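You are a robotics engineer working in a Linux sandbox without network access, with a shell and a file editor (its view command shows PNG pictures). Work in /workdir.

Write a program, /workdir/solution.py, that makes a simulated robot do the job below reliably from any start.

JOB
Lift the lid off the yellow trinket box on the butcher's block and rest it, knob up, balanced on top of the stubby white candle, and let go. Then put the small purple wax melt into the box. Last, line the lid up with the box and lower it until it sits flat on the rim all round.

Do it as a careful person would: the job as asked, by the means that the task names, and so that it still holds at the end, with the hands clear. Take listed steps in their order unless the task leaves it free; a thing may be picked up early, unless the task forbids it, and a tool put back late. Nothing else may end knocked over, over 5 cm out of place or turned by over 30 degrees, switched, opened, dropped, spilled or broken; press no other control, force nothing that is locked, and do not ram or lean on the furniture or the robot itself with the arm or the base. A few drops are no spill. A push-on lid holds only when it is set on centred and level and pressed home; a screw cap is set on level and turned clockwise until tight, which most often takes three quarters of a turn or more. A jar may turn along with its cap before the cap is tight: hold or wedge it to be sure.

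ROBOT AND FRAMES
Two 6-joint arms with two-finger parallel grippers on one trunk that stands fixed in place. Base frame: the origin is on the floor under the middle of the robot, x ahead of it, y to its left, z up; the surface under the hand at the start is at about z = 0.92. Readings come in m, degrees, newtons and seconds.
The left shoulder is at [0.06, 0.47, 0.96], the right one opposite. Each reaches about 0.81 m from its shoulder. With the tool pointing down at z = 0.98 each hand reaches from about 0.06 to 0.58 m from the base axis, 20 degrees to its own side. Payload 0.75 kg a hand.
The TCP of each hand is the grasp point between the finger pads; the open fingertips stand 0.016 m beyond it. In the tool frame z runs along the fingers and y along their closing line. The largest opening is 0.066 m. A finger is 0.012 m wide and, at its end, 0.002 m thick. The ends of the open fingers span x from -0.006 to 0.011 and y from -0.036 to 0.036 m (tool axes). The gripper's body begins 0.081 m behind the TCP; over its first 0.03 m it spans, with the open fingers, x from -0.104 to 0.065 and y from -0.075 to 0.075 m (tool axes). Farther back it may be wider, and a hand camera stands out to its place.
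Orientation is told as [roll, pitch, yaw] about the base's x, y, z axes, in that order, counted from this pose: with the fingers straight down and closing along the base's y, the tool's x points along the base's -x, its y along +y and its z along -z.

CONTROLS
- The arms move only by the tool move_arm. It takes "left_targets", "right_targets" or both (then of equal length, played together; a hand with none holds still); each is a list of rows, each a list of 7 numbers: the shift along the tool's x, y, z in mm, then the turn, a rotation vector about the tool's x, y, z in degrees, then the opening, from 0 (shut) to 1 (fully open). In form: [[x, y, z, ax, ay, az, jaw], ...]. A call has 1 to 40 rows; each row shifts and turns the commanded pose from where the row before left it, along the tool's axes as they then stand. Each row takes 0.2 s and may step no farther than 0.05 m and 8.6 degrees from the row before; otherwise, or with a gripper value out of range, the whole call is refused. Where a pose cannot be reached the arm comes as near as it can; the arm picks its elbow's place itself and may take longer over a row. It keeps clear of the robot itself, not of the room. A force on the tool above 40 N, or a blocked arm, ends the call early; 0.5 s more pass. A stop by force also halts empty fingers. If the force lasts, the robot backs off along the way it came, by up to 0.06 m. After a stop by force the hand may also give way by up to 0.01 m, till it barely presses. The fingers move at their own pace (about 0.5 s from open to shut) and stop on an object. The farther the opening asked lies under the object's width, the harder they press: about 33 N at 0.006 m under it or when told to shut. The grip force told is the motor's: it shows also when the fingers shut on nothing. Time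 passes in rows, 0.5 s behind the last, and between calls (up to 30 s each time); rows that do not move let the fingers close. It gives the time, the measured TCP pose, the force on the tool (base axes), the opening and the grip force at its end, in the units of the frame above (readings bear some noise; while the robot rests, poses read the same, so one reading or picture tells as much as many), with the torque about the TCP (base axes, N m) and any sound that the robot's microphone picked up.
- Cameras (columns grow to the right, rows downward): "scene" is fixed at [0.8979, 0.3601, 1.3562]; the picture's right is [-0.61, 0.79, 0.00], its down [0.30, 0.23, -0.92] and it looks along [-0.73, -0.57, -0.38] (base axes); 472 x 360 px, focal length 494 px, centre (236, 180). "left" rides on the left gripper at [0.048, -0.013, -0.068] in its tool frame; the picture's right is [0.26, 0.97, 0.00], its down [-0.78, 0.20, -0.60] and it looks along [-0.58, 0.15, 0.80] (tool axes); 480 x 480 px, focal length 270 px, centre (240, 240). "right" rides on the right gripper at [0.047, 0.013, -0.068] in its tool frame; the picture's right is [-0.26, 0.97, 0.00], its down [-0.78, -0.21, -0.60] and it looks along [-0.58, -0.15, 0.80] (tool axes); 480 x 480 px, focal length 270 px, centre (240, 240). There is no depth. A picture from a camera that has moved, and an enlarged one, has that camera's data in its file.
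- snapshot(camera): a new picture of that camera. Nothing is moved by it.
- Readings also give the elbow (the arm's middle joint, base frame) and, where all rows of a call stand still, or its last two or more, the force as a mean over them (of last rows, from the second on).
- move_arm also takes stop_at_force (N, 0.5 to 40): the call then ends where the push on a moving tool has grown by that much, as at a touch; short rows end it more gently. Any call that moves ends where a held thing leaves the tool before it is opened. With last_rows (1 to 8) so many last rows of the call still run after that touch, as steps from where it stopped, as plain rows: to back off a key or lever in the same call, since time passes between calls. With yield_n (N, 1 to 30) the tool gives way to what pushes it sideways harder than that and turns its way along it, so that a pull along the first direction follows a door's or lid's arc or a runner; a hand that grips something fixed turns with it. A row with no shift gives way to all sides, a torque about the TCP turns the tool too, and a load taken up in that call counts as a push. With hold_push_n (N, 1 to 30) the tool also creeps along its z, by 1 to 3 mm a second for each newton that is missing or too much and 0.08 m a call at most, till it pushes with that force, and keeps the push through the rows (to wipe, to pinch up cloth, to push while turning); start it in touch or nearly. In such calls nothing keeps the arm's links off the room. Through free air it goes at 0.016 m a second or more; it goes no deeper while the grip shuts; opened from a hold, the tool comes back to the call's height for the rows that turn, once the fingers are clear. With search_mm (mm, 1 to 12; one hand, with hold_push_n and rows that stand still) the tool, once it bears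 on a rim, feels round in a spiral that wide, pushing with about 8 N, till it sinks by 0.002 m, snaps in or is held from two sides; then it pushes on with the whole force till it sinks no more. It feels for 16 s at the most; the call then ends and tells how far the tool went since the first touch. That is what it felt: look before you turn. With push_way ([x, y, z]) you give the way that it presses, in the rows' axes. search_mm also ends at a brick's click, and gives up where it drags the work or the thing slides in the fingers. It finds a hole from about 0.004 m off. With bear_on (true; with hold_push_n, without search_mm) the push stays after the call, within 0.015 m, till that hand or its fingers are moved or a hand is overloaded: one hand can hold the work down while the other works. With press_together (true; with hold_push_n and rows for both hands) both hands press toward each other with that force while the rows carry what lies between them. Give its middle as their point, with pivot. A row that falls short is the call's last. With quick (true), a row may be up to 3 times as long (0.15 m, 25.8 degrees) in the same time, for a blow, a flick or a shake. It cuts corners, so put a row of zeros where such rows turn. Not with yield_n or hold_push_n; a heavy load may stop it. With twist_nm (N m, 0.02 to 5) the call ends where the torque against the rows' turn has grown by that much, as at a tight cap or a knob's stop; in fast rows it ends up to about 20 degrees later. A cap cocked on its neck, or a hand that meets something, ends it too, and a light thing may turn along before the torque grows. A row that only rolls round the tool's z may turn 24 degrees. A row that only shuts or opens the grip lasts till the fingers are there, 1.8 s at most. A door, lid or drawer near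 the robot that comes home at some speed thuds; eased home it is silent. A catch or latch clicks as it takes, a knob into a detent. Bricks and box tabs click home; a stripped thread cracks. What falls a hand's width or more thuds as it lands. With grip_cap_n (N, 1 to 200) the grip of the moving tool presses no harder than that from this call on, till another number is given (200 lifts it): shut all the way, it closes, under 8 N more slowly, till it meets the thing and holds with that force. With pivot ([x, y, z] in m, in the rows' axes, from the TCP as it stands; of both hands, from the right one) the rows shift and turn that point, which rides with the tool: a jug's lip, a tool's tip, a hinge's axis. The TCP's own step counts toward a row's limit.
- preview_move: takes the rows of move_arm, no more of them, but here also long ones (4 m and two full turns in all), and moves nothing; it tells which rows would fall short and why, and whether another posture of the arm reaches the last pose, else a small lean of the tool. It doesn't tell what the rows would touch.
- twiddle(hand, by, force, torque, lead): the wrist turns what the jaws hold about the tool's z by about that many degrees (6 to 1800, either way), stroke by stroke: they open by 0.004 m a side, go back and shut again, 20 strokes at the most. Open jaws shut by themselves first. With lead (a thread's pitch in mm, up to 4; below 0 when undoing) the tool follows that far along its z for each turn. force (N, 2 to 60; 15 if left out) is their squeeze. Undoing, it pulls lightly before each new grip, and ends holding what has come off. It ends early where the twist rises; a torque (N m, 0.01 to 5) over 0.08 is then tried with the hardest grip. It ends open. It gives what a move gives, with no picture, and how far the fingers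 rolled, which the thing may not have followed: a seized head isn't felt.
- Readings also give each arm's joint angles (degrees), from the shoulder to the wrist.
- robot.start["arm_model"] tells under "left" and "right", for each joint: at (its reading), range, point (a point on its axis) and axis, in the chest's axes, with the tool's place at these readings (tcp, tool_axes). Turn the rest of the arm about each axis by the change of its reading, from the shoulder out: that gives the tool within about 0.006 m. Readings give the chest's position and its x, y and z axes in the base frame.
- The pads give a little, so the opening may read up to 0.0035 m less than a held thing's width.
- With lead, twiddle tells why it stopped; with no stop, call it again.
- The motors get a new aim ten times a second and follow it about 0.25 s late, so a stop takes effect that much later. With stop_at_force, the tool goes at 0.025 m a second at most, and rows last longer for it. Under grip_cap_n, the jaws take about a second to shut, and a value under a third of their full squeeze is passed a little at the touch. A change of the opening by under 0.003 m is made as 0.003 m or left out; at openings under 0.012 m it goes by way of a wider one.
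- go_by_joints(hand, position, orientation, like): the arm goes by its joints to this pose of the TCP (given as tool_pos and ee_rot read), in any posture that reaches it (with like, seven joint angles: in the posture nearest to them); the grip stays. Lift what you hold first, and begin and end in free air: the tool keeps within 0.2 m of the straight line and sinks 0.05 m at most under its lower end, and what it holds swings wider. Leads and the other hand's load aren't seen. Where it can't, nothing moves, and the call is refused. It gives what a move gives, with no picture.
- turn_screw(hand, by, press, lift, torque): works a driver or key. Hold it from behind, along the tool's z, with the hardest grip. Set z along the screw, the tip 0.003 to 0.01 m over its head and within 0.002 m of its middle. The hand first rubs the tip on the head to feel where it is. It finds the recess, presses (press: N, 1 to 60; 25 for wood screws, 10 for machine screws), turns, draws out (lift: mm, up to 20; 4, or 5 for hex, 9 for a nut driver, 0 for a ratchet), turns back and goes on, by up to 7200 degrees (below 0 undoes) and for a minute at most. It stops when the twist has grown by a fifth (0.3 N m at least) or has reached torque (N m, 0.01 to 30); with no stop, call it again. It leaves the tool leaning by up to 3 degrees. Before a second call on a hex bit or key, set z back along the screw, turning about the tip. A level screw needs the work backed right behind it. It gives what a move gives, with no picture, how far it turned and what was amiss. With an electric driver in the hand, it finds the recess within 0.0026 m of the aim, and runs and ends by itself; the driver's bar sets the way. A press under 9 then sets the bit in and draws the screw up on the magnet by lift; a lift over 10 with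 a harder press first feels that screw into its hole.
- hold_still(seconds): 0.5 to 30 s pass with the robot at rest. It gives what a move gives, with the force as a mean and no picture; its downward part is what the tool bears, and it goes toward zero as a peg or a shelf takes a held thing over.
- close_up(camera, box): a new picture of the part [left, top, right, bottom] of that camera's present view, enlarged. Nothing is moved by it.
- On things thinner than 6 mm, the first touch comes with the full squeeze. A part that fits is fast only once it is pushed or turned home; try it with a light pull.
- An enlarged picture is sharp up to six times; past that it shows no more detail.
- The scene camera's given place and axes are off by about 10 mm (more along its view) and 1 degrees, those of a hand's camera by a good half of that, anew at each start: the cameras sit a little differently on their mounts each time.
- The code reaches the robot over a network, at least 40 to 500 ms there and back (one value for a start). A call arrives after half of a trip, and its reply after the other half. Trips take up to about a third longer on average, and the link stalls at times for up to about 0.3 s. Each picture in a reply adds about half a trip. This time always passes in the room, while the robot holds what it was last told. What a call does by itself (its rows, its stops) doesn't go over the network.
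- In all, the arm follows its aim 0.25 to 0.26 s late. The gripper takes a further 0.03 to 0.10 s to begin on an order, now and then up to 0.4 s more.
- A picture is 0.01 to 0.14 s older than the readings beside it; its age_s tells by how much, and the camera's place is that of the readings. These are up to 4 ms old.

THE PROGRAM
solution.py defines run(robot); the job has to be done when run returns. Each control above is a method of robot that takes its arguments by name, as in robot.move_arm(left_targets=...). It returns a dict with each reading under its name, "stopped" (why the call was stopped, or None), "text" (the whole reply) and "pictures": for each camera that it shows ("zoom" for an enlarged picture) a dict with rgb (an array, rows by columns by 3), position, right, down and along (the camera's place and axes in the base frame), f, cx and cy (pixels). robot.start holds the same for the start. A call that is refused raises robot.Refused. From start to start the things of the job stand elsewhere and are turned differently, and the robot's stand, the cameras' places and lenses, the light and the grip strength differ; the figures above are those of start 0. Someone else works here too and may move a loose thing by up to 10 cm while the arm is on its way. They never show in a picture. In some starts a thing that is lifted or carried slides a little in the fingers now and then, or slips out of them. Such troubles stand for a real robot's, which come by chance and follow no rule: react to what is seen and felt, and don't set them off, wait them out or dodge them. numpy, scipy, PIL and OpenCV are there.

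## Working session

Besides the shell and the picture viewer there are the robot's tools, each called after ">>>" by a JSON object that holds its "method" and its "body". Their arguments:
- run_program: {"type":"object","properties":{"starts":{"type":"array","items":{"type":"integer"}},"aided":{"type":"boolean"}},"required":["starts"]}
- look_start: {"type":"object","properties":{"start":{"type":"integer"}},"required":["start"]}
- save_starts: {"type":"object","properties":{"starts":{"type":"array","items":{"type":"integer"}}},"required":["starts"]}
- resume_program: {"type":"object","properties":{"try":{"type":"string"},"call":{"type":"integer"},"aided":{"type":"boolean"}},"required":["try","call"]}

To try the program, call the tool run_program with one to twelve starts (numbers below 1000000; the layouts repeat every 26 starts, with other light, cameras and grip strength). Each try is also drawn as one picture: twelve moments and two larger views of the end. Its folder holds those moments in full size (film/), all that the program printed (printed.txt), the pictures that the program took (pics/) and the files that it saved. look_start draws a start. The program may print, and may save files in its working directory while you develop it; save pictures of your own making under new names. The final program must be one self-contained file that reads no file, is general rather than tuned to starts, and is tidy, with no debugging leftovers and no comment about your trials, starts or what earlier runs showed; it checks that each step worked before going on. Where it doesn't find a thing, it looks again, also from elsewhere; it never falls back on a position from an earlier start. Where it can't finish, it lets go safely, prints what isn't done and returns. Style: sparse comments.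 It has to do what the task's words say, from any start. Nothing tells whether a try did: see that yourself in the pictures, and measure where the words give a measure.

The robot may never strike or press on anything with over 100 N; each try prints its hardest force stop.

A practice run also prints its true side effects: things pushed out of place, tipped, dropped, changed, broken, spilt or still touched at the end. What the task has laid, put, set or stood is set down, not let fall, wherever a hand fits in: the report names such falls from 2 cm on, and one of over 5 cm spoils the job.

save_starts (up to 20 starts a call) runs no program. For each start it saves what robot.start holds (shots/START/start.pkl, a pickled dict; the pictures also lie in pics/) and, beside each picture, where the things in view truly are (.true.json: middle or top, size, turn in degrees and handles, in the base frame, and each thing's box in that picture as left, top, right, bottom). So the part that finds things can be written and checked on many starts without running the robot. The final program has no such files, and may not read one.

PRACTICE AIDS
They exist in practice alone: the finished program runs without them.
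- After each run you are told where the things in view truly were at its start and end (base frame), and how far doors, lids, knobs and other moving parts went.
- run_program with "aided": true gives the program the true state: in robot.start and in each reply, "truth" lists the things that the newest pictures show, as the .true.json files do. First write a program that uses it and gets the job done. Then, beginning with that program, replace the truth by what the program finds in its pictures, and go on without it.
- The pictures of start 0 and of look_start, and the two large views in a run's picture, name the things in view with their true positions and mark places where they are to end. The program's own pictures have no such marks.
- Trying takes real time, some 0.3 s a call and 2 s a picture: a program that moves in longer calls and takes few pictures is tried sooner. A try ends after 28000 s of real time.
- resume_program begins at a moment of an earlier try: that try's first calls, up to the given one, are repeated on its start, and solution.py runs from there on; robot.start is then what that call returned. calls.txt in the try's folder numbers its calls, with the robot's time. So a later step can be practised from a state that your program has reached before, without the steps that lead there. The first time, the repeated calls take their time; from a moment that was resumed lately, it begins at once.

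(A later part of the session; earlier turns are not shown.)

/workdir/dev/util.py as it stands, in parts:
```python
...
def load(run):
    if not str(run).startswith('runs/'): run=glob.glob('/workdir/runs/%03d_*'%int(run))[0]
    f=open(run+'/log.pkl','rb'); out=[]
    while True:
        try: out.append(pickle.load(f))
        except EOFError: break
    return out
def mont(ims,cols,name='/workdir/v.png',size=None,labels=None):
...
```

View /workdir/v.png

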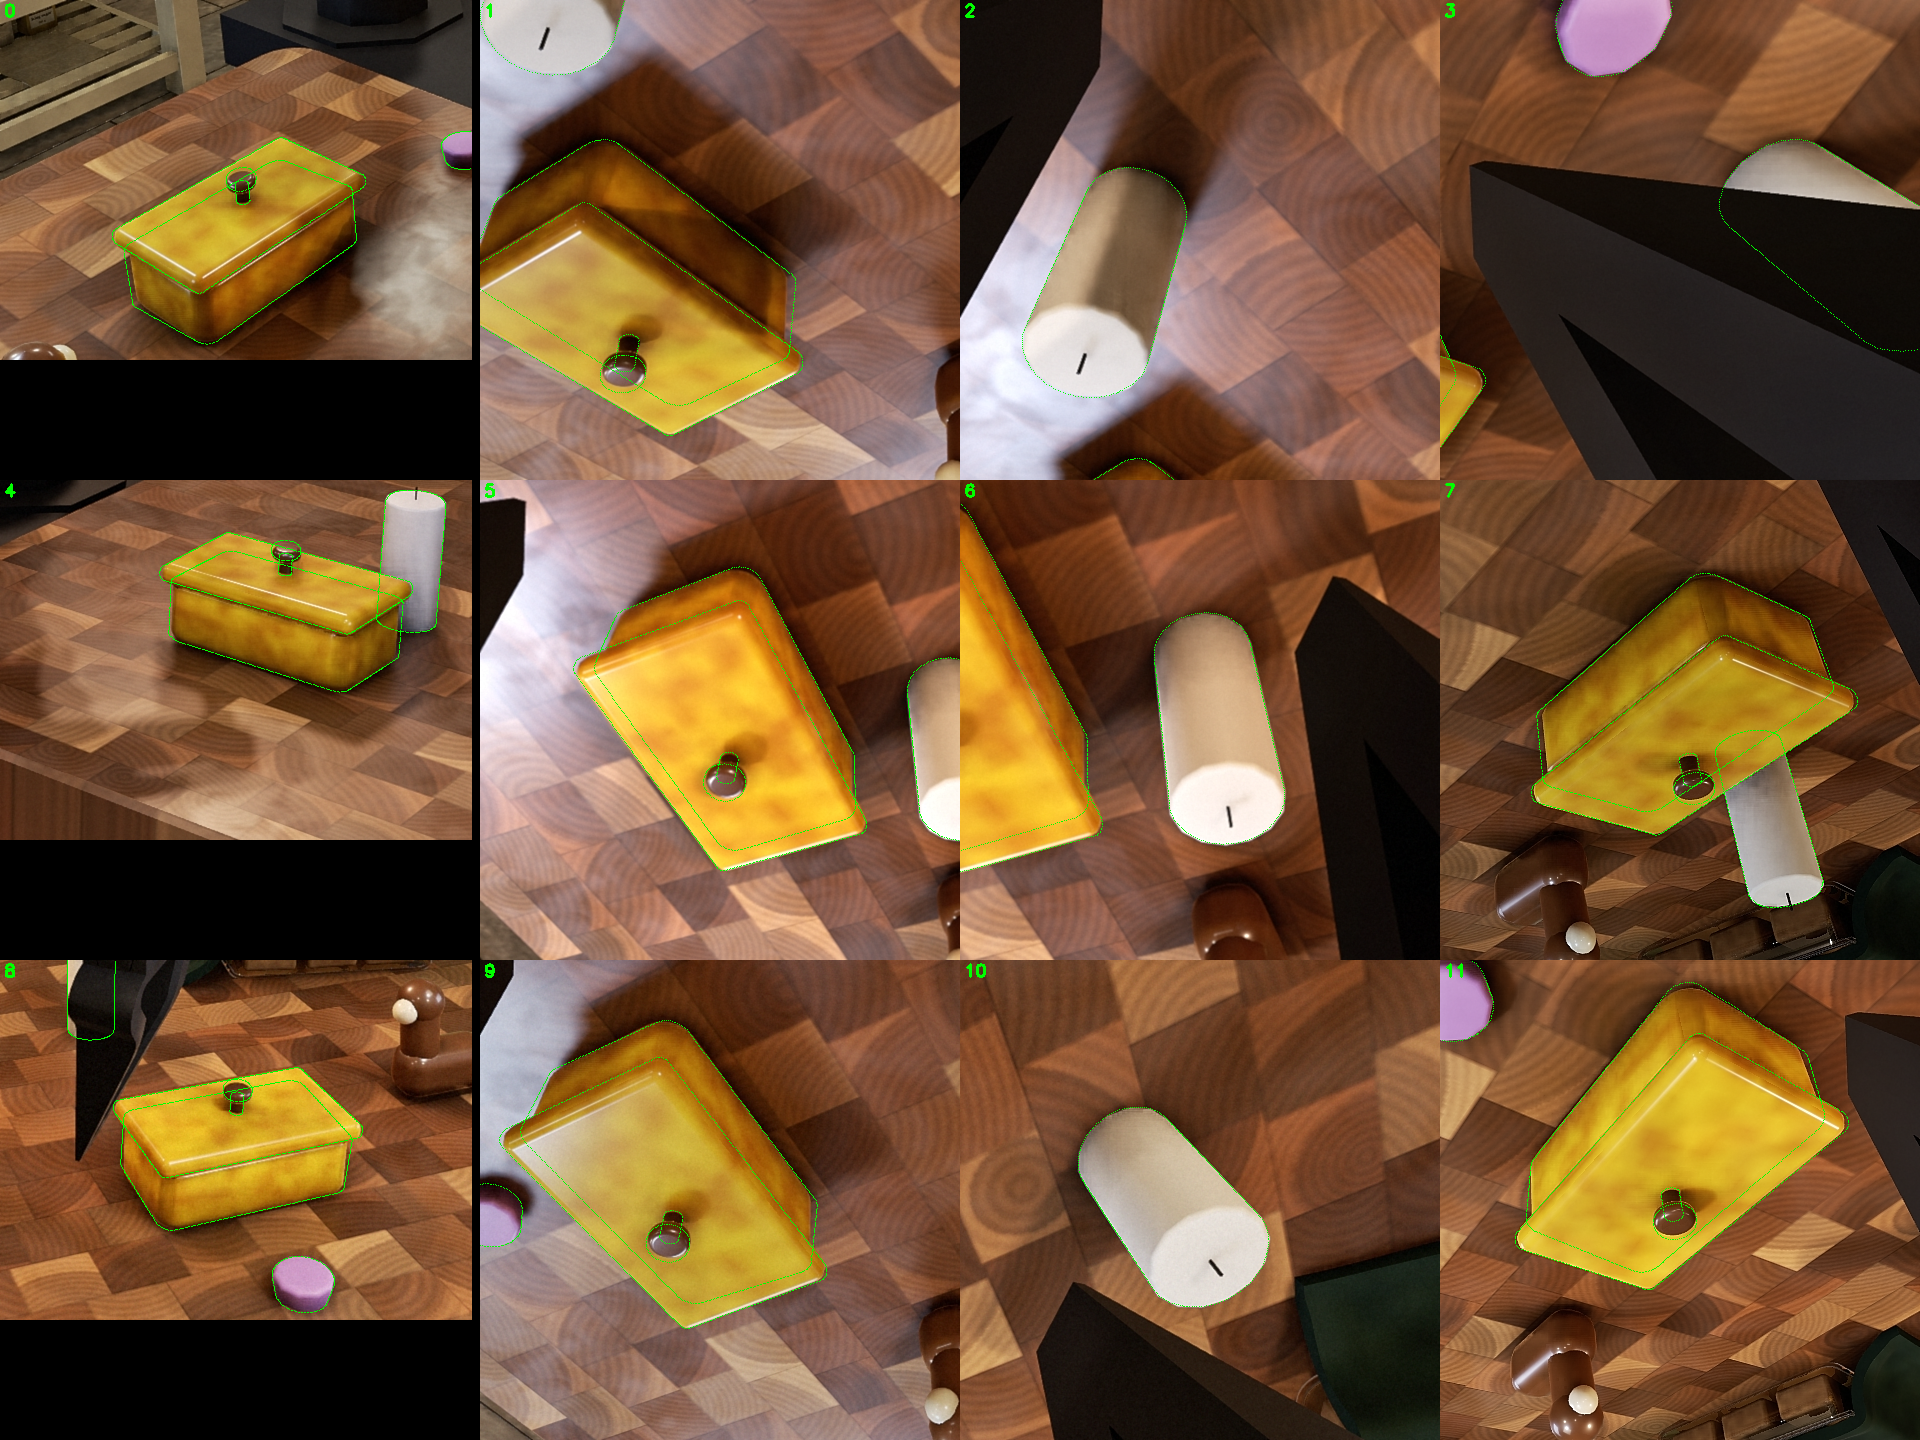

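```bash
cd /workdir && ls && cat src/s1_geom.py src/s2_rig.py
```

```text
dev
pics
runs
shots
solution.py
src
start0
v.png
v2.png
"""Trinket box: lid onto the candle, wax melt into the box, lid back onto the box."""
import cv2
import numpy as np
from scipy.ndimage import map_coordinates, uniform_filter1d
from scipy.spatial import ConvexHull

TABLE = 0.92
UP = np.array([0.0, 0.0, 1.0])
DOWN = np.diag([-1.0, 1.0, -1.0])
JOINTS = [0, 1, 3, 4, 5, 6]
SIDES = ("left", "right")
MM = 0.001
DEG = np.pi / 180
norm = np.linalg.norm


class GiveUp(Exception):
    pass


# ---------------------------------------------------------------- geometry

def rot(v):
    return cv2.Rodrigues(np.asarray(v, float))[0]


def rotvec(R):
    return cv2.Rodrigues(np.ascontiguousarray(R))[0].ravel()


def pose(R, p):
    T = np.eye(4)
    T[:3, :3], T[:3, 3] = R, p
    return T


def inv(T):
    return pose(T[:3, :3].T, -T[:3, :3].T @ T[:3, 3])


def apply(T, points):
    return np.asarray(points) @ T[:3, :3].T + T[:3, 3]


def nudged(T, twist):
    return pose(rot(twist[3:]) @ T[:3, :3], T[:3, 3] + twist[:3])


def lifted(T, height):
    return pose(T[:3, :3], T[:3, 3] + UP * height)


def gap(A, B):
    """The twist that takes pose A to pose B."""
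    return np.r_[B[:3, 3] - A[:3, 3], rotvec(B[:3, :3] @ A[:3, :3].T)]


def axes_pose(axes, position):
    u, _, vt = np.linalg.svd(np.column_stack(axes))
    return pose(u @ vt, position)


def standing(x, y, z=TABLE, yaw=0.0):
    return pose(rot(UP * yaw), [x, y, z])


def yaw_of(T):
    return np.arctan2(T[1, 0], T[0, 0])


def tilt_of(T):
    return np.arccos(np.clip(T[2, 2], -1, 1))


def wrap(angle, period=2 * np.pi):
    return (angle + period / 2) % period - period / 2


def tool_pose(position, heading, lean):
    """Fingers down, leaning by `lean` so that they point toward `heading`."""
    return pose(rot(UP * heading) @ rot([0, -lean, 0]) @ DOWN, position)


def read_pose(reply, side):
    roll, pitch, yaw = np.radians(reply[side + "_ee_rot"])
    return pose(rot([0, 0, yaw]) @ rot([0, pitch, 0]) @ rot([roll, 0, 0]) @ DOWN, reply[side + "_tool_pos"])


def picture_pose(picture):
    return axes_pose([picture[k] for k in ("right", "down", "along")], picture["position"])


class Chain:
    """Kinematics of one arm, as its motors see it."""

    def __init__(self, start, side):
        model = start["arm_model"][side]
        chest = axes_pose(start["chest axes"], start["chest position"])
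        self.at = np.radians(model["at"])[JOINTS]
        self.range = np.radians(model["range"])[JOINTS]
        axis = np.array(model["axis"])[JOINTS] @ chest[:3, :3].T
        self.axis = axis / norm(axis, axis=1, keepdims=True)
        self.point = apply(chest, model["point"])[JOINTS]
        self.home = chest @ axes_pose(model["tool_axes"], model["tcp"])
        self.shoulder = self.point[1]

    def links(self, q):
        R, t, axes, points = np.eye(3), np.zeros(3), [], []
        for a, p, turn in zip(self.axis, self.point, q - self.at):
            axes.append(R @ a)
            points.append(R @ p + t)
            R = R @ rot(a * turn)
            t = points[-1] - R @ p
        return pose(R, t) @ self.home, np.array(axes), np.array(points)

    def fk(self, q):
        return self.links(q)[0]

    def jacobian(self, q):
        T, axes, points = self.links(q)
        return T, np.vstack([np.cross(axes, T[:3, 3] - points).T, axes.T])

    def ik(self, goal, q):
        """Joint angles near q for that pose, and whether they reach it."""
        weight = np.array([1, 1, 1, 0.3, 0.3, 0.3])
        for _ in range(40):
            T, J = self.jacobian(q)
            e = gap(T, goal) * weight
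            if norm(e) < 2e-5:
                return q, True
            J *= weight[:, None]
            step = np.linalg.solve(J.T @ J + 2e-5 * np.eye(6), J.T @ e)
            q = np.clip(q + step * min(1, 0.3 / np.abs(step).max()), *self.range.T)
        return q, False

    def bearing(self, point):
        return np.arctan2(*(point[:2] - self.shoulder[:2])[::-1])

    def polar(self, bearing, radius, z):
        return np.r_[self.shoulder[:2] + radius * np.array([np.cos(bearing), np.sin(bearing)]), z]


# ---------------------------------------------------------------- calibration

class View:
    """One picture. Its pose T is the calibrated one."""

    def __init__(self, rig, camera, picture, hands):
        self.rig, self.camera, self.hands = rig, camera, hands
        self.rgb = np.ascontiguousarray(picture["rgb"][..., :3])
        self.f = picture["f"]
        self.centre = np.array([picture["cx"], picture["cy"]]) - 0.5
        self.size = np.array(self.rgb.shape[1::-1])
        self.given = picture_pose(picture)
        self.slack = np.zeros(6)
        self.q = None
        if camera in SIDES:
            self.q = rig.chain[camera].ik(self.given @ inv(rig.mount[camera]), hands[camera][0])[0]
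        self.cache, self.stamp = {}, -1

    @property
    def T(self):
        if self.stamp != self.rig.stamp:
            self.pose, self.stamp = nudged(self.rig.camera_pose(self)[0], self.slack), self.rig.stamp
        return self.pose

    def project(self, points):
        local = apply(inv(self.T), points)
        return local[..., :2] / np.maximum(local[..., 2:], 1e-3) * self.f + self.centre, local[..., 2]

    def rays(self, pixels):
        return np.c_[(pixels - self.centre) / self.f, np.ones(len(pixels))]

    def inside(self, pixels, margin=0):
        return ((pixels >= margin) & (pixels <= self.size - 1 - margin)).all(axis=-1)

    def on_plane(self, image, z, step):
        """The image as seen on the level plane at z over the work area; also the grid-to-picture map."""
        grid = np.array([[step, 0, AREA[0, 0]], [0, step, AREA[0, 1]], [0, 0, z]]) - np.outer(self.T[:3, 3], UP)
        H = np.array([[self.f, 0, self.centre[0]], [0, self.f, self.centre[1]], [0, 0, 1]]) @ self.T[:3, :3].T @ grid
        nx, ny = np.round((AREA[1] - AREA[0]) / step).astype(int)
        flat = cv2.warpPerspective(image, H, (nx, ny), flags=cv2.INTER_LINEAR | cv2.WARP_INVERSE_MAP)
        flat[H[2, 0] * np.arange(nx) + H[2, 1] * np.arange(ny)[:, None] + H[2, 2] < 0.02] = 0
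        return flat, H


AREA = np.array([[0.15, -0.5], [0.85, 0.6]])


class Rig:
    """Errors of the joints, arm bases and camera mounts, found by matching the wood's pattern between views."""

    ARM_SPREAD = np.r_[np.array([1, 1, 1, 2.5, 2.5, 2.5]) * DEG, [6 * MM] * 3, [0.4 * DEG] * 3,
                       [5 * MM] * 3, [0.6 * DEG] * 3, [0.5 * DEG] * 3]
    SCENE_SPREAD = np.r_[[12 * MM] * 3, [1 * DEG] * 3]
    VIEW_SPREAD = np.r_[[0.2 * MM] * 3, [0.03 * DEG] * 3]

    def __init__(self, start):
        self.chain = {s: Chain(start, s) for s in SIDES}
        self.mount = {s: inv(self.chain[s].home) @ picture_pose(start["pictures"][s]) for s in SIDES}
        n = len(self.ARM_SPREAD)
        self.part = {"left": slice(0, n), "right": slice(n, 2 * n), "scene": slice(2 * n, 2 * n + 6)}
        self.spread = np.r_[self.ARM_SPREAD, self.ARM_SPREAD, self.SCENE_SPREAD]
        self.x = np.zeros(len(self.spread))
        self.views, self.pairs, self.stamp = [], [], 0
        self.sift, self.matcher = cv2.SIFT_create(1500, contrastThreshold=0.015), cv2.BFMatcher()

    @staticmethod
    def levers(q):
        """Roughly how gravity loads the shoulder, the elbow and the wrist."""
        forearm = q[1] + q[2]
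        return np.array([np.sin(q[1]), np.sin(forearm), np.sin(forearm + q[4]) * np.cos(q[3])])

    def links(self, side, q):
        x, chain = self.x[self.part[side]], self.chain[side]
        q = q + x[:6] + np.r_[0, x[18:20] * self.levers(q)[:2], 0, x[20] * self.levers(q)[2], 0]
        shoulder = pose(np.eye(3), chain.shoulder)
        base = nudged(shoulder, x[6:12]) @ inv(shoulder)
        T, axes, points = chain.links(q)
        return base @ T, axes @ base[:3, :3].T, apply(base, points)

    def tool(self, side, q):
        return self.links(side, q)[0]

    def joints(self, side, goal, q):
        """Motor angles near q that truly bring the tool to that pose, and whether they do."""
        chain = self.chain[side]
        for _ in range(3):
            q, reached = chain.ik(goal @ inv(self.tool(side, q)) @ chain.fk(q), q)
        return q, reached

    def camera_pose(self, view):
        """A view's pose and how it changes with the errors of its camera."""
        x = self.x[self.part[view.camera]]
        if view.camera == "scene":
            return nudged(view.given, x), np.eye(6)
        tool, axes, points = self.links(view.camera, view.q)
        T = tool @ nudged(self.mount[view.camera], x[12:18])
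        place, R = T[:3, 3], tool[:3, :3]
        J = np.zeros((6, len(x)))
        J[:3, :6], J[3:, :6] = np.cross(axes, place - points).T, axes.T
        J[:, 6:12] = np.eye(6)
        J[:3, 9:12] = np.cross(np.eye(3), place - points[1]).T
        J[:3, 12:15] = J[3:, 15:18] = R
        J[:, 18:] = J[:, [1, 2, 4]] * self.levers(view.q)
        return T, J

    def features(self, view):
        grey = cv2.cvtColor(view.rgb, cv2.COLOR_RGB2GRAY)
        hue, sat, val = cv2.split(cv2.cvtColor(cv2.GaussianBlur(view.rgb, (0, 0), 1), cv2.COLOR_RGB2HSV))
        wood = ((hue < 20) | (hue > 165)) & (val > 40) & (sat > 30)
        wood = cv2.erode(wood.astype(np.uint8) * 255, np.ones((5, 5)))
        flat, H = view.on_plane(grey, TABLE, MM)
        mask = (view.on_plane(wood, TABLE, MM)[0] > 200).astype(np.uint8)
        keys, codes = self.sift.detectAndCompute(flat, mask)
        if len(keys) < 20:
            return None
        spots = np.array([k.pt for k in keys]) - 0.25
        pixels = np.c_[spots, np.ones(len(spots))] @ H.T
        return spots * MM, view.rays(pixels[:, :2] / pixels[:, 2:]), codes

    def add(self, view):
        view.marks = self.features(view)
        if view.marks is None:
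            return
        for i, other in enumerate(self.views):
            if view.camera == other.camera == "scene":
                continue
            near = self.matcher.knnMatch(other.marks[2], view.marks[2], k=2)
            m = np.array([(a.queryIdx, a.trainIdx) for a, b in near if a.distance < 0.8 * b.distance], int)
            m = m.reshape(-1, 2)
            m = m[norm(other.marks[0][m[:, 0]] - view.marks[0][m[:, 1]], axis=1) < 0.12]
            if len(m) < 10:
                continue
            H, good = cv2.findHomography(other.marks[0][m[:, 0]], view.marks[0][m[:, 1]], cv2.RANSAC, 1.5 * MM)
            if H is not None and good.sum() >= 10:
                m = m[good.ravel() > 0]
                m = m[np.linspace(0, len(m) - 1, min(len(m), 40)).astype(int)]
                self.pairs.append((i, len(self.views), other.marks[1][m[:, 0]], view.marks[1][m[:, 1]]))
        self.views.append(view)

    @staticmethod
    def landing(view, rays):
        """Where rays meet the table, how that moves with the camera, and its covariance."""
        d = rays @ view.T[:3, :3].T
        arm = d * ((TABLE - view.T[2, 3]) / np.minimum(d[:, 2], -0.05))[:, None]
        P = np.concatenate([np.broadcast_to(np.eye(2), (len(d), 2, 2)), -arm[:, :2, None] / arm[:, 2:, None]], 2)
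        turn = np.cross(arm[:, None, :], P)
        cover = turn @ turn.transpose(0, 2, 1) * (0.4 / view.f) ** 2 + np.eye(2) * (0.15 * MM) ** 2
        return view.T[:2, 3] + arm[:, :2], np.concatenate([P, turn], 2), cover

    def solve(self, widths=(6, 3, 2)):
        n, count = len(self.x), len(self.views)
        spread = np.r_[self.spread, np.concatenate(
            [self.VIEW_SPREAD * (1 if v.camera in SIDES else 0.01) for v in self.views])]
        for width in widths:
            A, b = np.zeros((6 * count, 6 * count)), np.zeros(6 * count)
            self.support = dict.fromkeys(self.part, 0)
            for i, j, rays_i, rays_j in self.pairs:
                xi, Ji, Ci = self.landing(self.views[i], rays_i)
                xj, Jj, Cj = self.landing(self.views[j], rays_j)
                e, J, W = (xi - xj)[..., None], np.concatenate([Ji, -Jj], 2), np.linalg.inv(Ci + Cj)
                misfit = e.transpose(0, 2, 1) @ W @ e
                JW = J.transpose(0, 2, 1) @ W / (1 + misfit / width ** 2) / 3
                k = np.r_[6 * i:6 * i + 6, 6 * j:6 * j + 6]
                A[np.ix_(k, k)] += (JW @ J).sum(0)
                b[k] += (JW @ e).sum(0).ravel()
                for v in (self.views[i], self.views[j]):
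                    self.support[v.camera] += int((misfit < 6).sum())
            G = np.c_[np.zeros((6 * count, n)), np.eye(6 * count)]
            for i, v in enumerate(self.views):
                G[6 * i:6 * i + 6, self.part[v.camera]] = self.camera_pose(v)[1]
            G *= spread
            z = np.concatenate([self.x] + [v.slack for v in self.views]) / spread
            z = spread * (z - np.linalg.solve(G.T @ A @ G + np.eye(len(z)), G.T @ b + z))
            self.x, self.stamp = z[:n], self.stamp + 1
            for i, v in enumerate(self.views):
                v.slack = z[n + 6 * i:n + 6 * i + 6]
```

```bash
cd /workdir && cat src/s3_shapes.py src/s4_fit.py src/rec.py; echo ------; cat dev/util.py dev/ba.py dev/vis.py dev/t.py; echo -----; cat dev/e5.py
```

```text
# ---------------------------------------------------------------- shapes

class Solid:
    """A convex part of a thing or of the hand."""

    def __init__(self, points, colour=None):
        hull = ConvexHull(points)
        self.points, self.colour = np.asarray(points)[hull.vertices], colour
        self.planes = np.unique(hull.equations.round(5), axis=0)

    def distance(self, points):
        return (points @ self.planes[:, :3].T + self.planes[:, 3]).max(axis=-1)

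    def crossing(self, eye, points, margin):
        """For sight lines through the points: where they enter the solid (1 is the point itself), or inf."""
        rate = (points - eye) @ self.planes[:, :3].T
        t = (margin - self.planes[:, :3] @ eye - self.planes[:, 3]) / np.where(rate == 0, 1e-12, rate)
        enter, leave = np.where(rate < 0, t, -np.inf).max(1), np.where(rate >= 0, t, np.inf).min(1)
        return np.where((enter < leave) & (leave > 0), enter, np.inf)


def turned(profile, colour, core=(0, 0), count=24):
    """A profile of (radius, height) in mm, swept round a rectangle with half sides `core`."""
    a = (np.arange(count) + 0.5) * 2 * np.pi / count
    around = np.c_[np.cos(a), np.sin(a)]
    rings = [np.c_[np.sign(around) * core + r * around, np.full(count, z)] for r, z in profile]
    return Solid(np.vstack(rings) * MM, colour)


def rounded(radius, low, high, edge):
    a = np.linspace(0, np.pi / 2, 5)
    r, z = radius - edge + edge * np.cos(a), edge * np.sin(a) - edge
    return list(zip(r, low - z)) + list(zip(r, high + z))


def block(x, y, z):
    return Solid(np.array([[a, b, c] for a in x for b in y for c in z]) * MM)


def ramp(value, low, high):
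    return np.clip((value - low) / (high - low), 0, 1)


def yellow(rgb):
    r, g, b = np.moveaxis(rgb, -1, 0)
    hue = (g - b) / np.maximum(r - b, 1)
    bright = ramp(hue, 0.56, 0.68) * ramp(g - b, 25, 55) * ramp(g - r, 25, 10)
    deep = ramp(hue, 0.36, 0.46) * ramp(b / np.maximum(g, 1), 0.42, 0.26) * ramp(r, 25, 50) * ramp(g - r, 0, -8)
    return np.maximum(bright, deep)


def purple(rgb):
    r, g, b = np.moveaxis(rgb, -1, 0)
    return ramp((np.minimum(r, b) - g) / (rgb.max(-1) + 60), 0.03, 0.08)


def white(rgb):
    r, g, b = np.moveaxis(rgb, -1, 0)
    top = rgb.max(-1)
    return ramp(rgb.min(-1) / (top + 1), 0.5, 0.72) * ramp(top, 70, 120) * ramp(g - (r + b) / 2, -7, -2)


def brown(rgb):
    return ramp(rgb[..., 1], 150, 110) * ramp(rgb[..., 0] - rgb[..., 2], 2, 12) * (1 - yellow(rgb))


# ---------------------------------------------------------------- finding things

def outline(view, solid, T, spacing):
    """Points along the solid's outline in that view, with their pixels and outward normals."""
    points = apply(T, solid.points)
    pixels, depth = view.project(points)
    if depth.min() < 0.012:
        points = densified(points)
        points = points[view.project(points)[1] > 0.012]
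        if len(points) < 4:
            return np.zeros((0, 3)), np.zeros((0, 2)), np.zeros((0, 2))
        pixels = view.project(points)[0]
    ring = cv2.convexHull(pixels.astype(np.float32), returnPoints=False).ravel()
    ring = np.r_[ring, ring[0]]
    along = np.r_[0, np.cumsum(norm(np.diff(points[ring], axis=0), axis=1) + 1e-9)]
    at = np.arange(spacing / 2, along[-1], spacing)
    spots = np.column_stack([np.interp(at, along, points[ring, k]) for k in range(3)])
    edge = np.diff(pixels[ring], axis=0)[np.searchsorted(along, at) - 1]
    normals = edge[:, ::-1] * [1, -1] / (norm(edge, axis=1, keepdims=True) + 1e-9)
    return spots, view.project(spots)[0], normals


def densified(points):
    return np.vstack([points + k * (points[::-1] - points) for k in np.linspace(0, 0.5, 6)])


def visible(view, spots, solids, colour):
    """Which outline points are neither hidden nor seen against something of their own colour."""
    seen = np.ones(len(spots), bool)
    for solid, T in solids:
        local = inv(T)
        t = solid.crossing(apply(local, view.T[:3, 3]), apply(local, spots), 1.0 * MM if solid.colour else 2.5 * MM)
        seen &= np.isinf(t) if solid.colour is colour else t > 1
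    return seen


def edges(view, solid, T, others, reach):
    """Outline points with the offset to the best edge nearby (m at the point) and its strength."""
    spacing = max(1.2 * MM, np.ptp(solid.points, axis=0).max() / 45)
    spots, pixels, normals = outline(view, solid, T, spacing)
    keep = view.inside(pixels, 4)
    keep[keep] = visible(view, spots[keep], others, solid.colour)
    if keep.sum() < 4:
        return None
    spots, pixels, normals = spots[keep], pixels[keep], normals[keep]
    scale = view.f / view.project(spots)[1]
    step = np.maximum(0.5 / scale, reach / 14)[:, None]
    k = np.arange(-26, 27)
    across = normals[:, None, ::-1] * [1, -1]
    lines = pixels[:, None] + normals[:, None] * (k * step * scale[:, None])[..., None]
    rgb = np.mean([sample(view.rgb, lines + across * side) for side in (-1.2, 0, 1.2)], axis=0)
    tone = np.sqrt(rgb + 8)
    contrast = norm(tone[:, 4:] + tone[:, 3:-1] - tone[:, 1:-3] - tone[:, :-4], axis=-1)[:, 4:-4] / 2
    member = uniform_filter1d(solid.colour(rgb), 5, axis=1)
    falls = np.maximum(member[:, 2:-10] - member[:, 10:-2], 0)
    strength = contrast / (contrast + 2) * (0.15 + falls)
    offset = k[6:-6] * step
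    score = strength * np.exp(-0.5 * (offset / np.maximum(reach * 0.7, 2 * step)) ** 2)
    best = score.argmax(1)[:, None]
    peak = score ** 4 * (np.abs(np.arange(score.shape[1]) - best) <= 3) + 1e-12
    return (spots, pixels, normals, scale, (peak * offset).sum(1) / peak.sum(1),
            np.take_along_axis(strength, best, 1).ravel())


def sample(image, pixels):
    pixels = pixels.astype(np.float32)
    return cv2.remap(image, pixels[..., 0], pixels[..., 1], cv2.INTER_LINEAR, borderMode=cv2.BORDER_REPLICATE) * 1.0


class Fit:
    """Pose of a thing from its outlines in several views. `freedom` is the prior spread of its twist."""

    def __init__(self, parts, guess, views, freedom, around, reach=6 * MM):
        self.T = guess
        reaches = [r * MM for r in (12, 12, 9, 9, 6, 6, 6, 4, 4, 2.5, 2.5, 1.5, 1.5, 1, 1) if r * MM <= reach * 1.01]
        hiders = [around(v) for v in views]
        for reach in reaches:
            A, b = np.diag(1 / freedom ** 2), gap(self.T, guess) / freedom ** 2
            self.seen, self.hits = np.zeros(len(views)), np.zeros(len(views))
            for i, view in enumerate(views):
                for solid in parts:
                    others = hiders[i] + [(s, self.T) for s in parts if s is not solid]
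                    found = edges(view, solid, self.T, others, reach) if solid.colour else None
                    if found is None:
                        continue
                    spots, pixels, normals, scale, offset, strength = found
                    slope = -((pixels - view.centre) * normals).sum(1) / view.f
                    way = np.c_[normals, slope] @ view.T[:3, :3].T
                    J = np.c_[way, np.cross(spots - self.T[:3, 3], way)]
                    noise = np.hypot(0.4 * MM, 0.6 / scale)
                    w = strength / noise ** 2 / (1 + (offset / np.maximum(0.6 * reach, noise)) ** 2) ** 2 / 4
                    A += J.T @ (J * w[:, None])
                    b += J.T @ (w * offset)
                    self.seen[i] += len(spots)
                    self.hits[i] += ((np.abs(offset) < 2.2 * noise) & (strength > 0.2)).sum()
            self.T = nudged(self.T, np.linalg.solve(A, b))
        self.error = np.sqrt(np.diag(np.linalg.inv(A)))
        self.quality = self.hits.sum() / (self.seen.sum() + 10)
import pickle
class Rec:
    def __init__(self, robot):
        self._r = robot; self.start = robot.start; self.Refused = robot.Refused
        self._f = open('log.pkl', 'wb'); self._put('start', {}, robot.start)
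    def _put(self, name, kw, r):
        pickle.dump((name, kw, r), self._f); self._f.flush()
    def __getattr__(self, name):
        def call(**kw):
            r = getattr(self._r, name)(**kw)
            self._put(name, kw, r)
            return r
        return call
------
import sys,pickle,glob,numpy as np,cv2
sys.path.insert(0,'/workdir/src')
np.set_printoptions(precision=2,suppress=True,linewidth=200)
def load(run):
    if not str(run).startswith('runs/'): run=glob.glob('/workdir/runs/%03d_*'%int(run))[0]
    f=open(run+'/log.pkl','rb'); out=[]
    while True:
        try: out.append(pickle.load(f))
        except EOFError: break
    return out
def mont(ims,cols,name='/workdir/v.png',size=None,labels=None):
    ims=[np.ascontiguousarray(i if i.ndim==3 else np.dstack([i]*3)) for i in ims]
    if size: ims=[cv2.resize(i,(size,int(size*i.shape[0]/i.shape[1])),interpolation=cv2.INTER_AREA) for i in ims]
    h=max(i.shape[0] for i in ims); w=max(i.shape[1] for i in ims)
    ims=[np.pad(i,((0,h-i.shape[0]),(0,w-i.shape[1]),(0,0))) for i in ims]
    for k,i in enumerate(ims): cv2.putText(i,str(labels[k] if labels else k),(4,16),0,0.55,(0,255,0),2)
    while len(ims)%cols: ims.append(np.zeros_like(ims[0]))
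    cv2.imwrite(name,np.vstack([np.hstack(ims[i:i+cols]) for i in range(0,len(ims),cols)])[:,:,::-1])
from util import *
import time
exec(open('/workdir/src/s1_geom.py').read()); exec(open('/workdir/src/s2_rig.py').read())
def hands_of(r): return {s:(np.radians(r[s+'_joint angles'])[JOINTS], r[s+'_gripper_width']) for s in SIDES}
def truth(L):
    T={}
    for n,k,r in L[::-1]:
        for t in r.get('truth',[]): T[t['name']]=t
    return T
def build(run,use=lambda v:True):
    L=load(run); st=L[0][2]; rig=Rig(st); h=hands_of(st); V=[]
    for n,k,r in L:
        if 'left_joint angles' in r: h=hands_of(r)
        for c,p in r['pictures'].items():
            v=View(rig,k['camera'] if c=='zoom' else c,p,h); v.zoom=c=='zoom'; v.truth=r.get('truth'); V.append(v)
    for v in V:
        if (v.zoom==(v.camera=='scene')) and use(v): rig.add(v)
    rig.solve((300,100,30,10,5,3,2,2,2))
    return rig,V,L
if __name__=='__main__':
    for run in sorted(glob.glob('runs/007_*')):
        t=time.time(); rig,V,L=build(run)
        print(run,'%.1fs'%(time.time()-t),rig.support,'slack',np.std([v.slack for v in rig.views],0)/([MM]*3+[DEG]*3))
        for s in SIDES:
            x=rig.x[rig.part[s]]; print('  ',x[:6]/DEG,x[6:9]/MM,x[9:12]/DEG,x[12:15]/MM,x[15:18]/DEG,x[18:]/DEG)
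        x=rig.x[-6:]; print('   scene',x[:3]/MM,x[3:]/DEG)
        rig.sift=rig.matcher=None
        pickle.dump((rig,V,truth(L)),open('dev/'+run[5:]+'.pkl','wb'))
def cached(s): return pickle.load(open('/workdir/dev/007_start%d.pkl'%s,'rb'))
STARTS=[0,1,5,7,10,12,15,17,18,19,24,25]
from ba import *
exec(open('/workdir/src/s3_shapes.py').read()); exec(open('/workdir/src/s4_fit.py').read())
def draw(v,items,col=(0,255,0),im=None):
    im=v.rgb.copy() if im is None else im
    for s,T in items:
        sp,px,n=outline(v,s,T,0.0008)
        for p in px[v.inside(px)]: im[int(round(p[1])),int(round(p[0]))]=col
    return im
FLAT=np.r_[0.05,0.05,1e-5,1e-5,1e-5,0.5]; FREE=np.r_[0.05,0.05,0.05,0.3,0.3,0.3]
from vis import *
lid=[turned(rounded(4,5,15,4),yellow,(64,36.5)),turned(rounded(9,26,35,4),brown),turned([(4,15),(4,27)],brown)]
box=[turned([(7,0),(10,3),(10,39),(9,40)],yellow,(55,27.5))]
candle=[turned([(18.8,0),(18.8,82),(17,85)],white)]
melt=[turned([(14.5,0),(17.2,12),(16,14)],purple)]
ims=[]
for s in STARTS:
    rig,V,T=cached(s); Z=[v for v in V if v.zoom]
    c=lambda n:T[n]['centre'][:2]
    Tb=standing(*c('yellow trinket box')); 
    fl=Fit(lid,lifted(Tb,0.035),Z,FREE,lambda v:[(box[0],Tb)],12*MM)
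    fb=Fit(box,lifted(fl.T,-0.035),Z,FREE,lambda v:[(p,fl.T) for p in lid])
    o=[(p,fl.T) for p in lid]+[(box[0],fb.T)]
    fc=Fit(candle,standing(*c('stubby candle')),Z,FREE,lambda v:o,12*MM)
    fm=Fit(melt,standing(*c('lavender wax melt')),Z,FREE*[1,1,1,1e-4,1e-4,1e-4],lambda v:o,12*MM)
    print(s,*['%s %s %s %.2f|'%(n,gap(G,f.T)[:3]/MM,gap(G,f.T)[3:5+(n in 'lb')]/DEG,f.quality) for n,f,G in (('l',fl,lifted(Tb,0.035)),('b',fb,Tb),('c',fc,standing(*c('stubby candle'))),('m',fm,standing(*c('lavender wax melt'))))])
    if s in (0,5,15):
        for v in (Z[0],Z[3],Z[4],Z[-3]): ims.append(draw(v,o+[(candle[0],fc.T),(melt[0],fm.T)]))
mont(ims,4)
-----
class Arm:
    def __init__(self, robot, side):
        self.robot, self.side = robot, side
        self.chain = Chain(robot.start, side); self.aim = read_pose(robot.start, side); self.jaw = 1.0
    def go(self, B, rest=3):
        A = self.aim
        w = rotvec(A[:3, :3].T @ B[:3, :3]); d = B[:3, 3] - A[:3, 3]
        n = int(max(1, np.ceil(norm(d) / 0.03), np.ceil(np.degrees(norm(w)) / 6)))
        rows = [[*(1000 * (A[:3, :3] @ rot(w * i / n)).T @ d / n), *np.degrees(w / n), self.jaw] for i in range(n)] + [[0]*6 + [self.jaw]] * rest
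        r = self.robot.move_arm(**{self.side + '_targets': [[float(x) for x in r] for r in rows]})
        self.aim = B
        if r['stopped']: print('STOP', r['stopped'])
def run(robot):
    robot = Rec(robot)
    T = {t['name']: np.array(t['centre']) for t in robot.start['truth'] if 'centre' in t}
    box, candle, melt = T['yellow trinket box'], T['stubby candle'], T['lavender wax melt']
    arms = {s: Arm(robot, s) for s in SIDES}
    last = {'scene': robot.start['pictures']['scene']}
    def zoom(cam, p, size):
        pic = last[cam]; T = picture_pose(pic); x = apply(inv(T), p); u = x[:2] / x[2] * pic['f'] + [pic['cx'], pic['cy']]; h = size / 2 / x[2] * pic['f']
        H, W = pic['rgb'].shape[:2]
        if not (0 < u[0] < W and 0 < u[1] < H): return
        return robot.close_up(camera=cam, box=[int(max(0, u[0] - h)), int(max(0, u[1] - h * H / W)), int(min(W, u[0] + h)), int(min(H, u[1] + h * H / W))])
    def at(a, da, r, z, lean, yaw):
        b = a.chain.bearing(box) + da * DEG
        return tool_pose(a.chain.polar(b, r, z), b + yaw * DEG, lean * DEG)
    for a in arms.values(): a.go(at(a, 0, 0.32, 1.17, 0, 0), 0)
    robot.snapshot(camera='scene')
    zoom('scene', box, 0.3); zoom('scene', candle, 0.25); zoom('scene', melt, 0.25)
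    for s, a in arms.items():
        k = 1 if s == 'left' else -1
        for i, p in enumerate([(0, 0.40, 1.17, 0, 0), (14 * k, 0.44, 1.13, 5, -45 * k), (5 * k, 0.52, 1.09, 25, -10 * k), (-8 * k, 0.45, 1.13, 5, 45 * k), (0, 0.58, 1.12, 35, 0), (0, 0.47, 1.13, 15, 0)]):
            a.jaw = [1, 1, 0.6, 1, 0.3, 1][i]
            a.go(at(a, *p))
            last[s] = robot.snapshot(camera=s)['pictures'][s]
            if i in (0, 5):
                zoom(s, box + [0, 0, 0.01], 0.22); zoom(s, candle, 0.17); zoom(s, melt, 0.12)
        a.go(at(a, 0, 0.32, 1.17, 0, 0), 0)
```

View /workdir/start0/pics/000_scene.png

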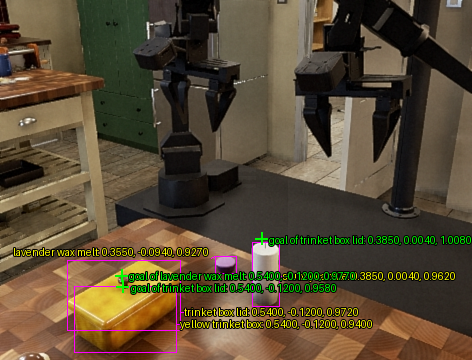

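```bash
cd /workdir && cat > dev/t2.py <<'EOF'
from util import *
L=load(6)
ims=[];lab=[]
for i,(n,k,r) in enumerate(L):
    for c,p in r['pictures'].items():
        ims.append(p['rgb'][...,:3]); lab.append('%d %s %s'%(i,c,k.get('camera','')))
print(len(ims),lab)
mont(ims,7,size=280,labels=lab)
EOF
cd /workdir && PYTHONPATH=dev python dev/t2.py; ls runs
```

```text
003_start0
004_start8
005_start8
006_start8
007_start0
007_start1
007_start10
007_start12
007_start15
007_start17
007_start18
007_start19
007_start24
007_start25
007_start5
007_start7Traceback (most recent call last):
  File "/workdir/dev/t2.py", line 1, in <module>
    from util import *
  File "/workdir/dev/util.py", line 1, in <module>
    import sys,pickle,glob,numpy as np,cv2
ModuleNotFoundError: No module named 'cv2'
```

```bash
cd /workdir && python dev/t2.py
```

```text
26 ['0 scene ', '0 right ', '0 left ', '2 right right', '10 left left', '17 left left', '18 zoom right', '19 zoom scene', '20 zoom right', '21 zoom scene', '23 left left', '24 zoom right', '31 left left', '32 zoom right', '33 zoom scene', '40 left left', '41 right right', '42 zoom right', '43 zoom right', '44 zoom scene', '45 zoom right', '46 zoom right', '47 zoom right', '55 zoom right', '59 zoom right', '63 zoom right']
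```

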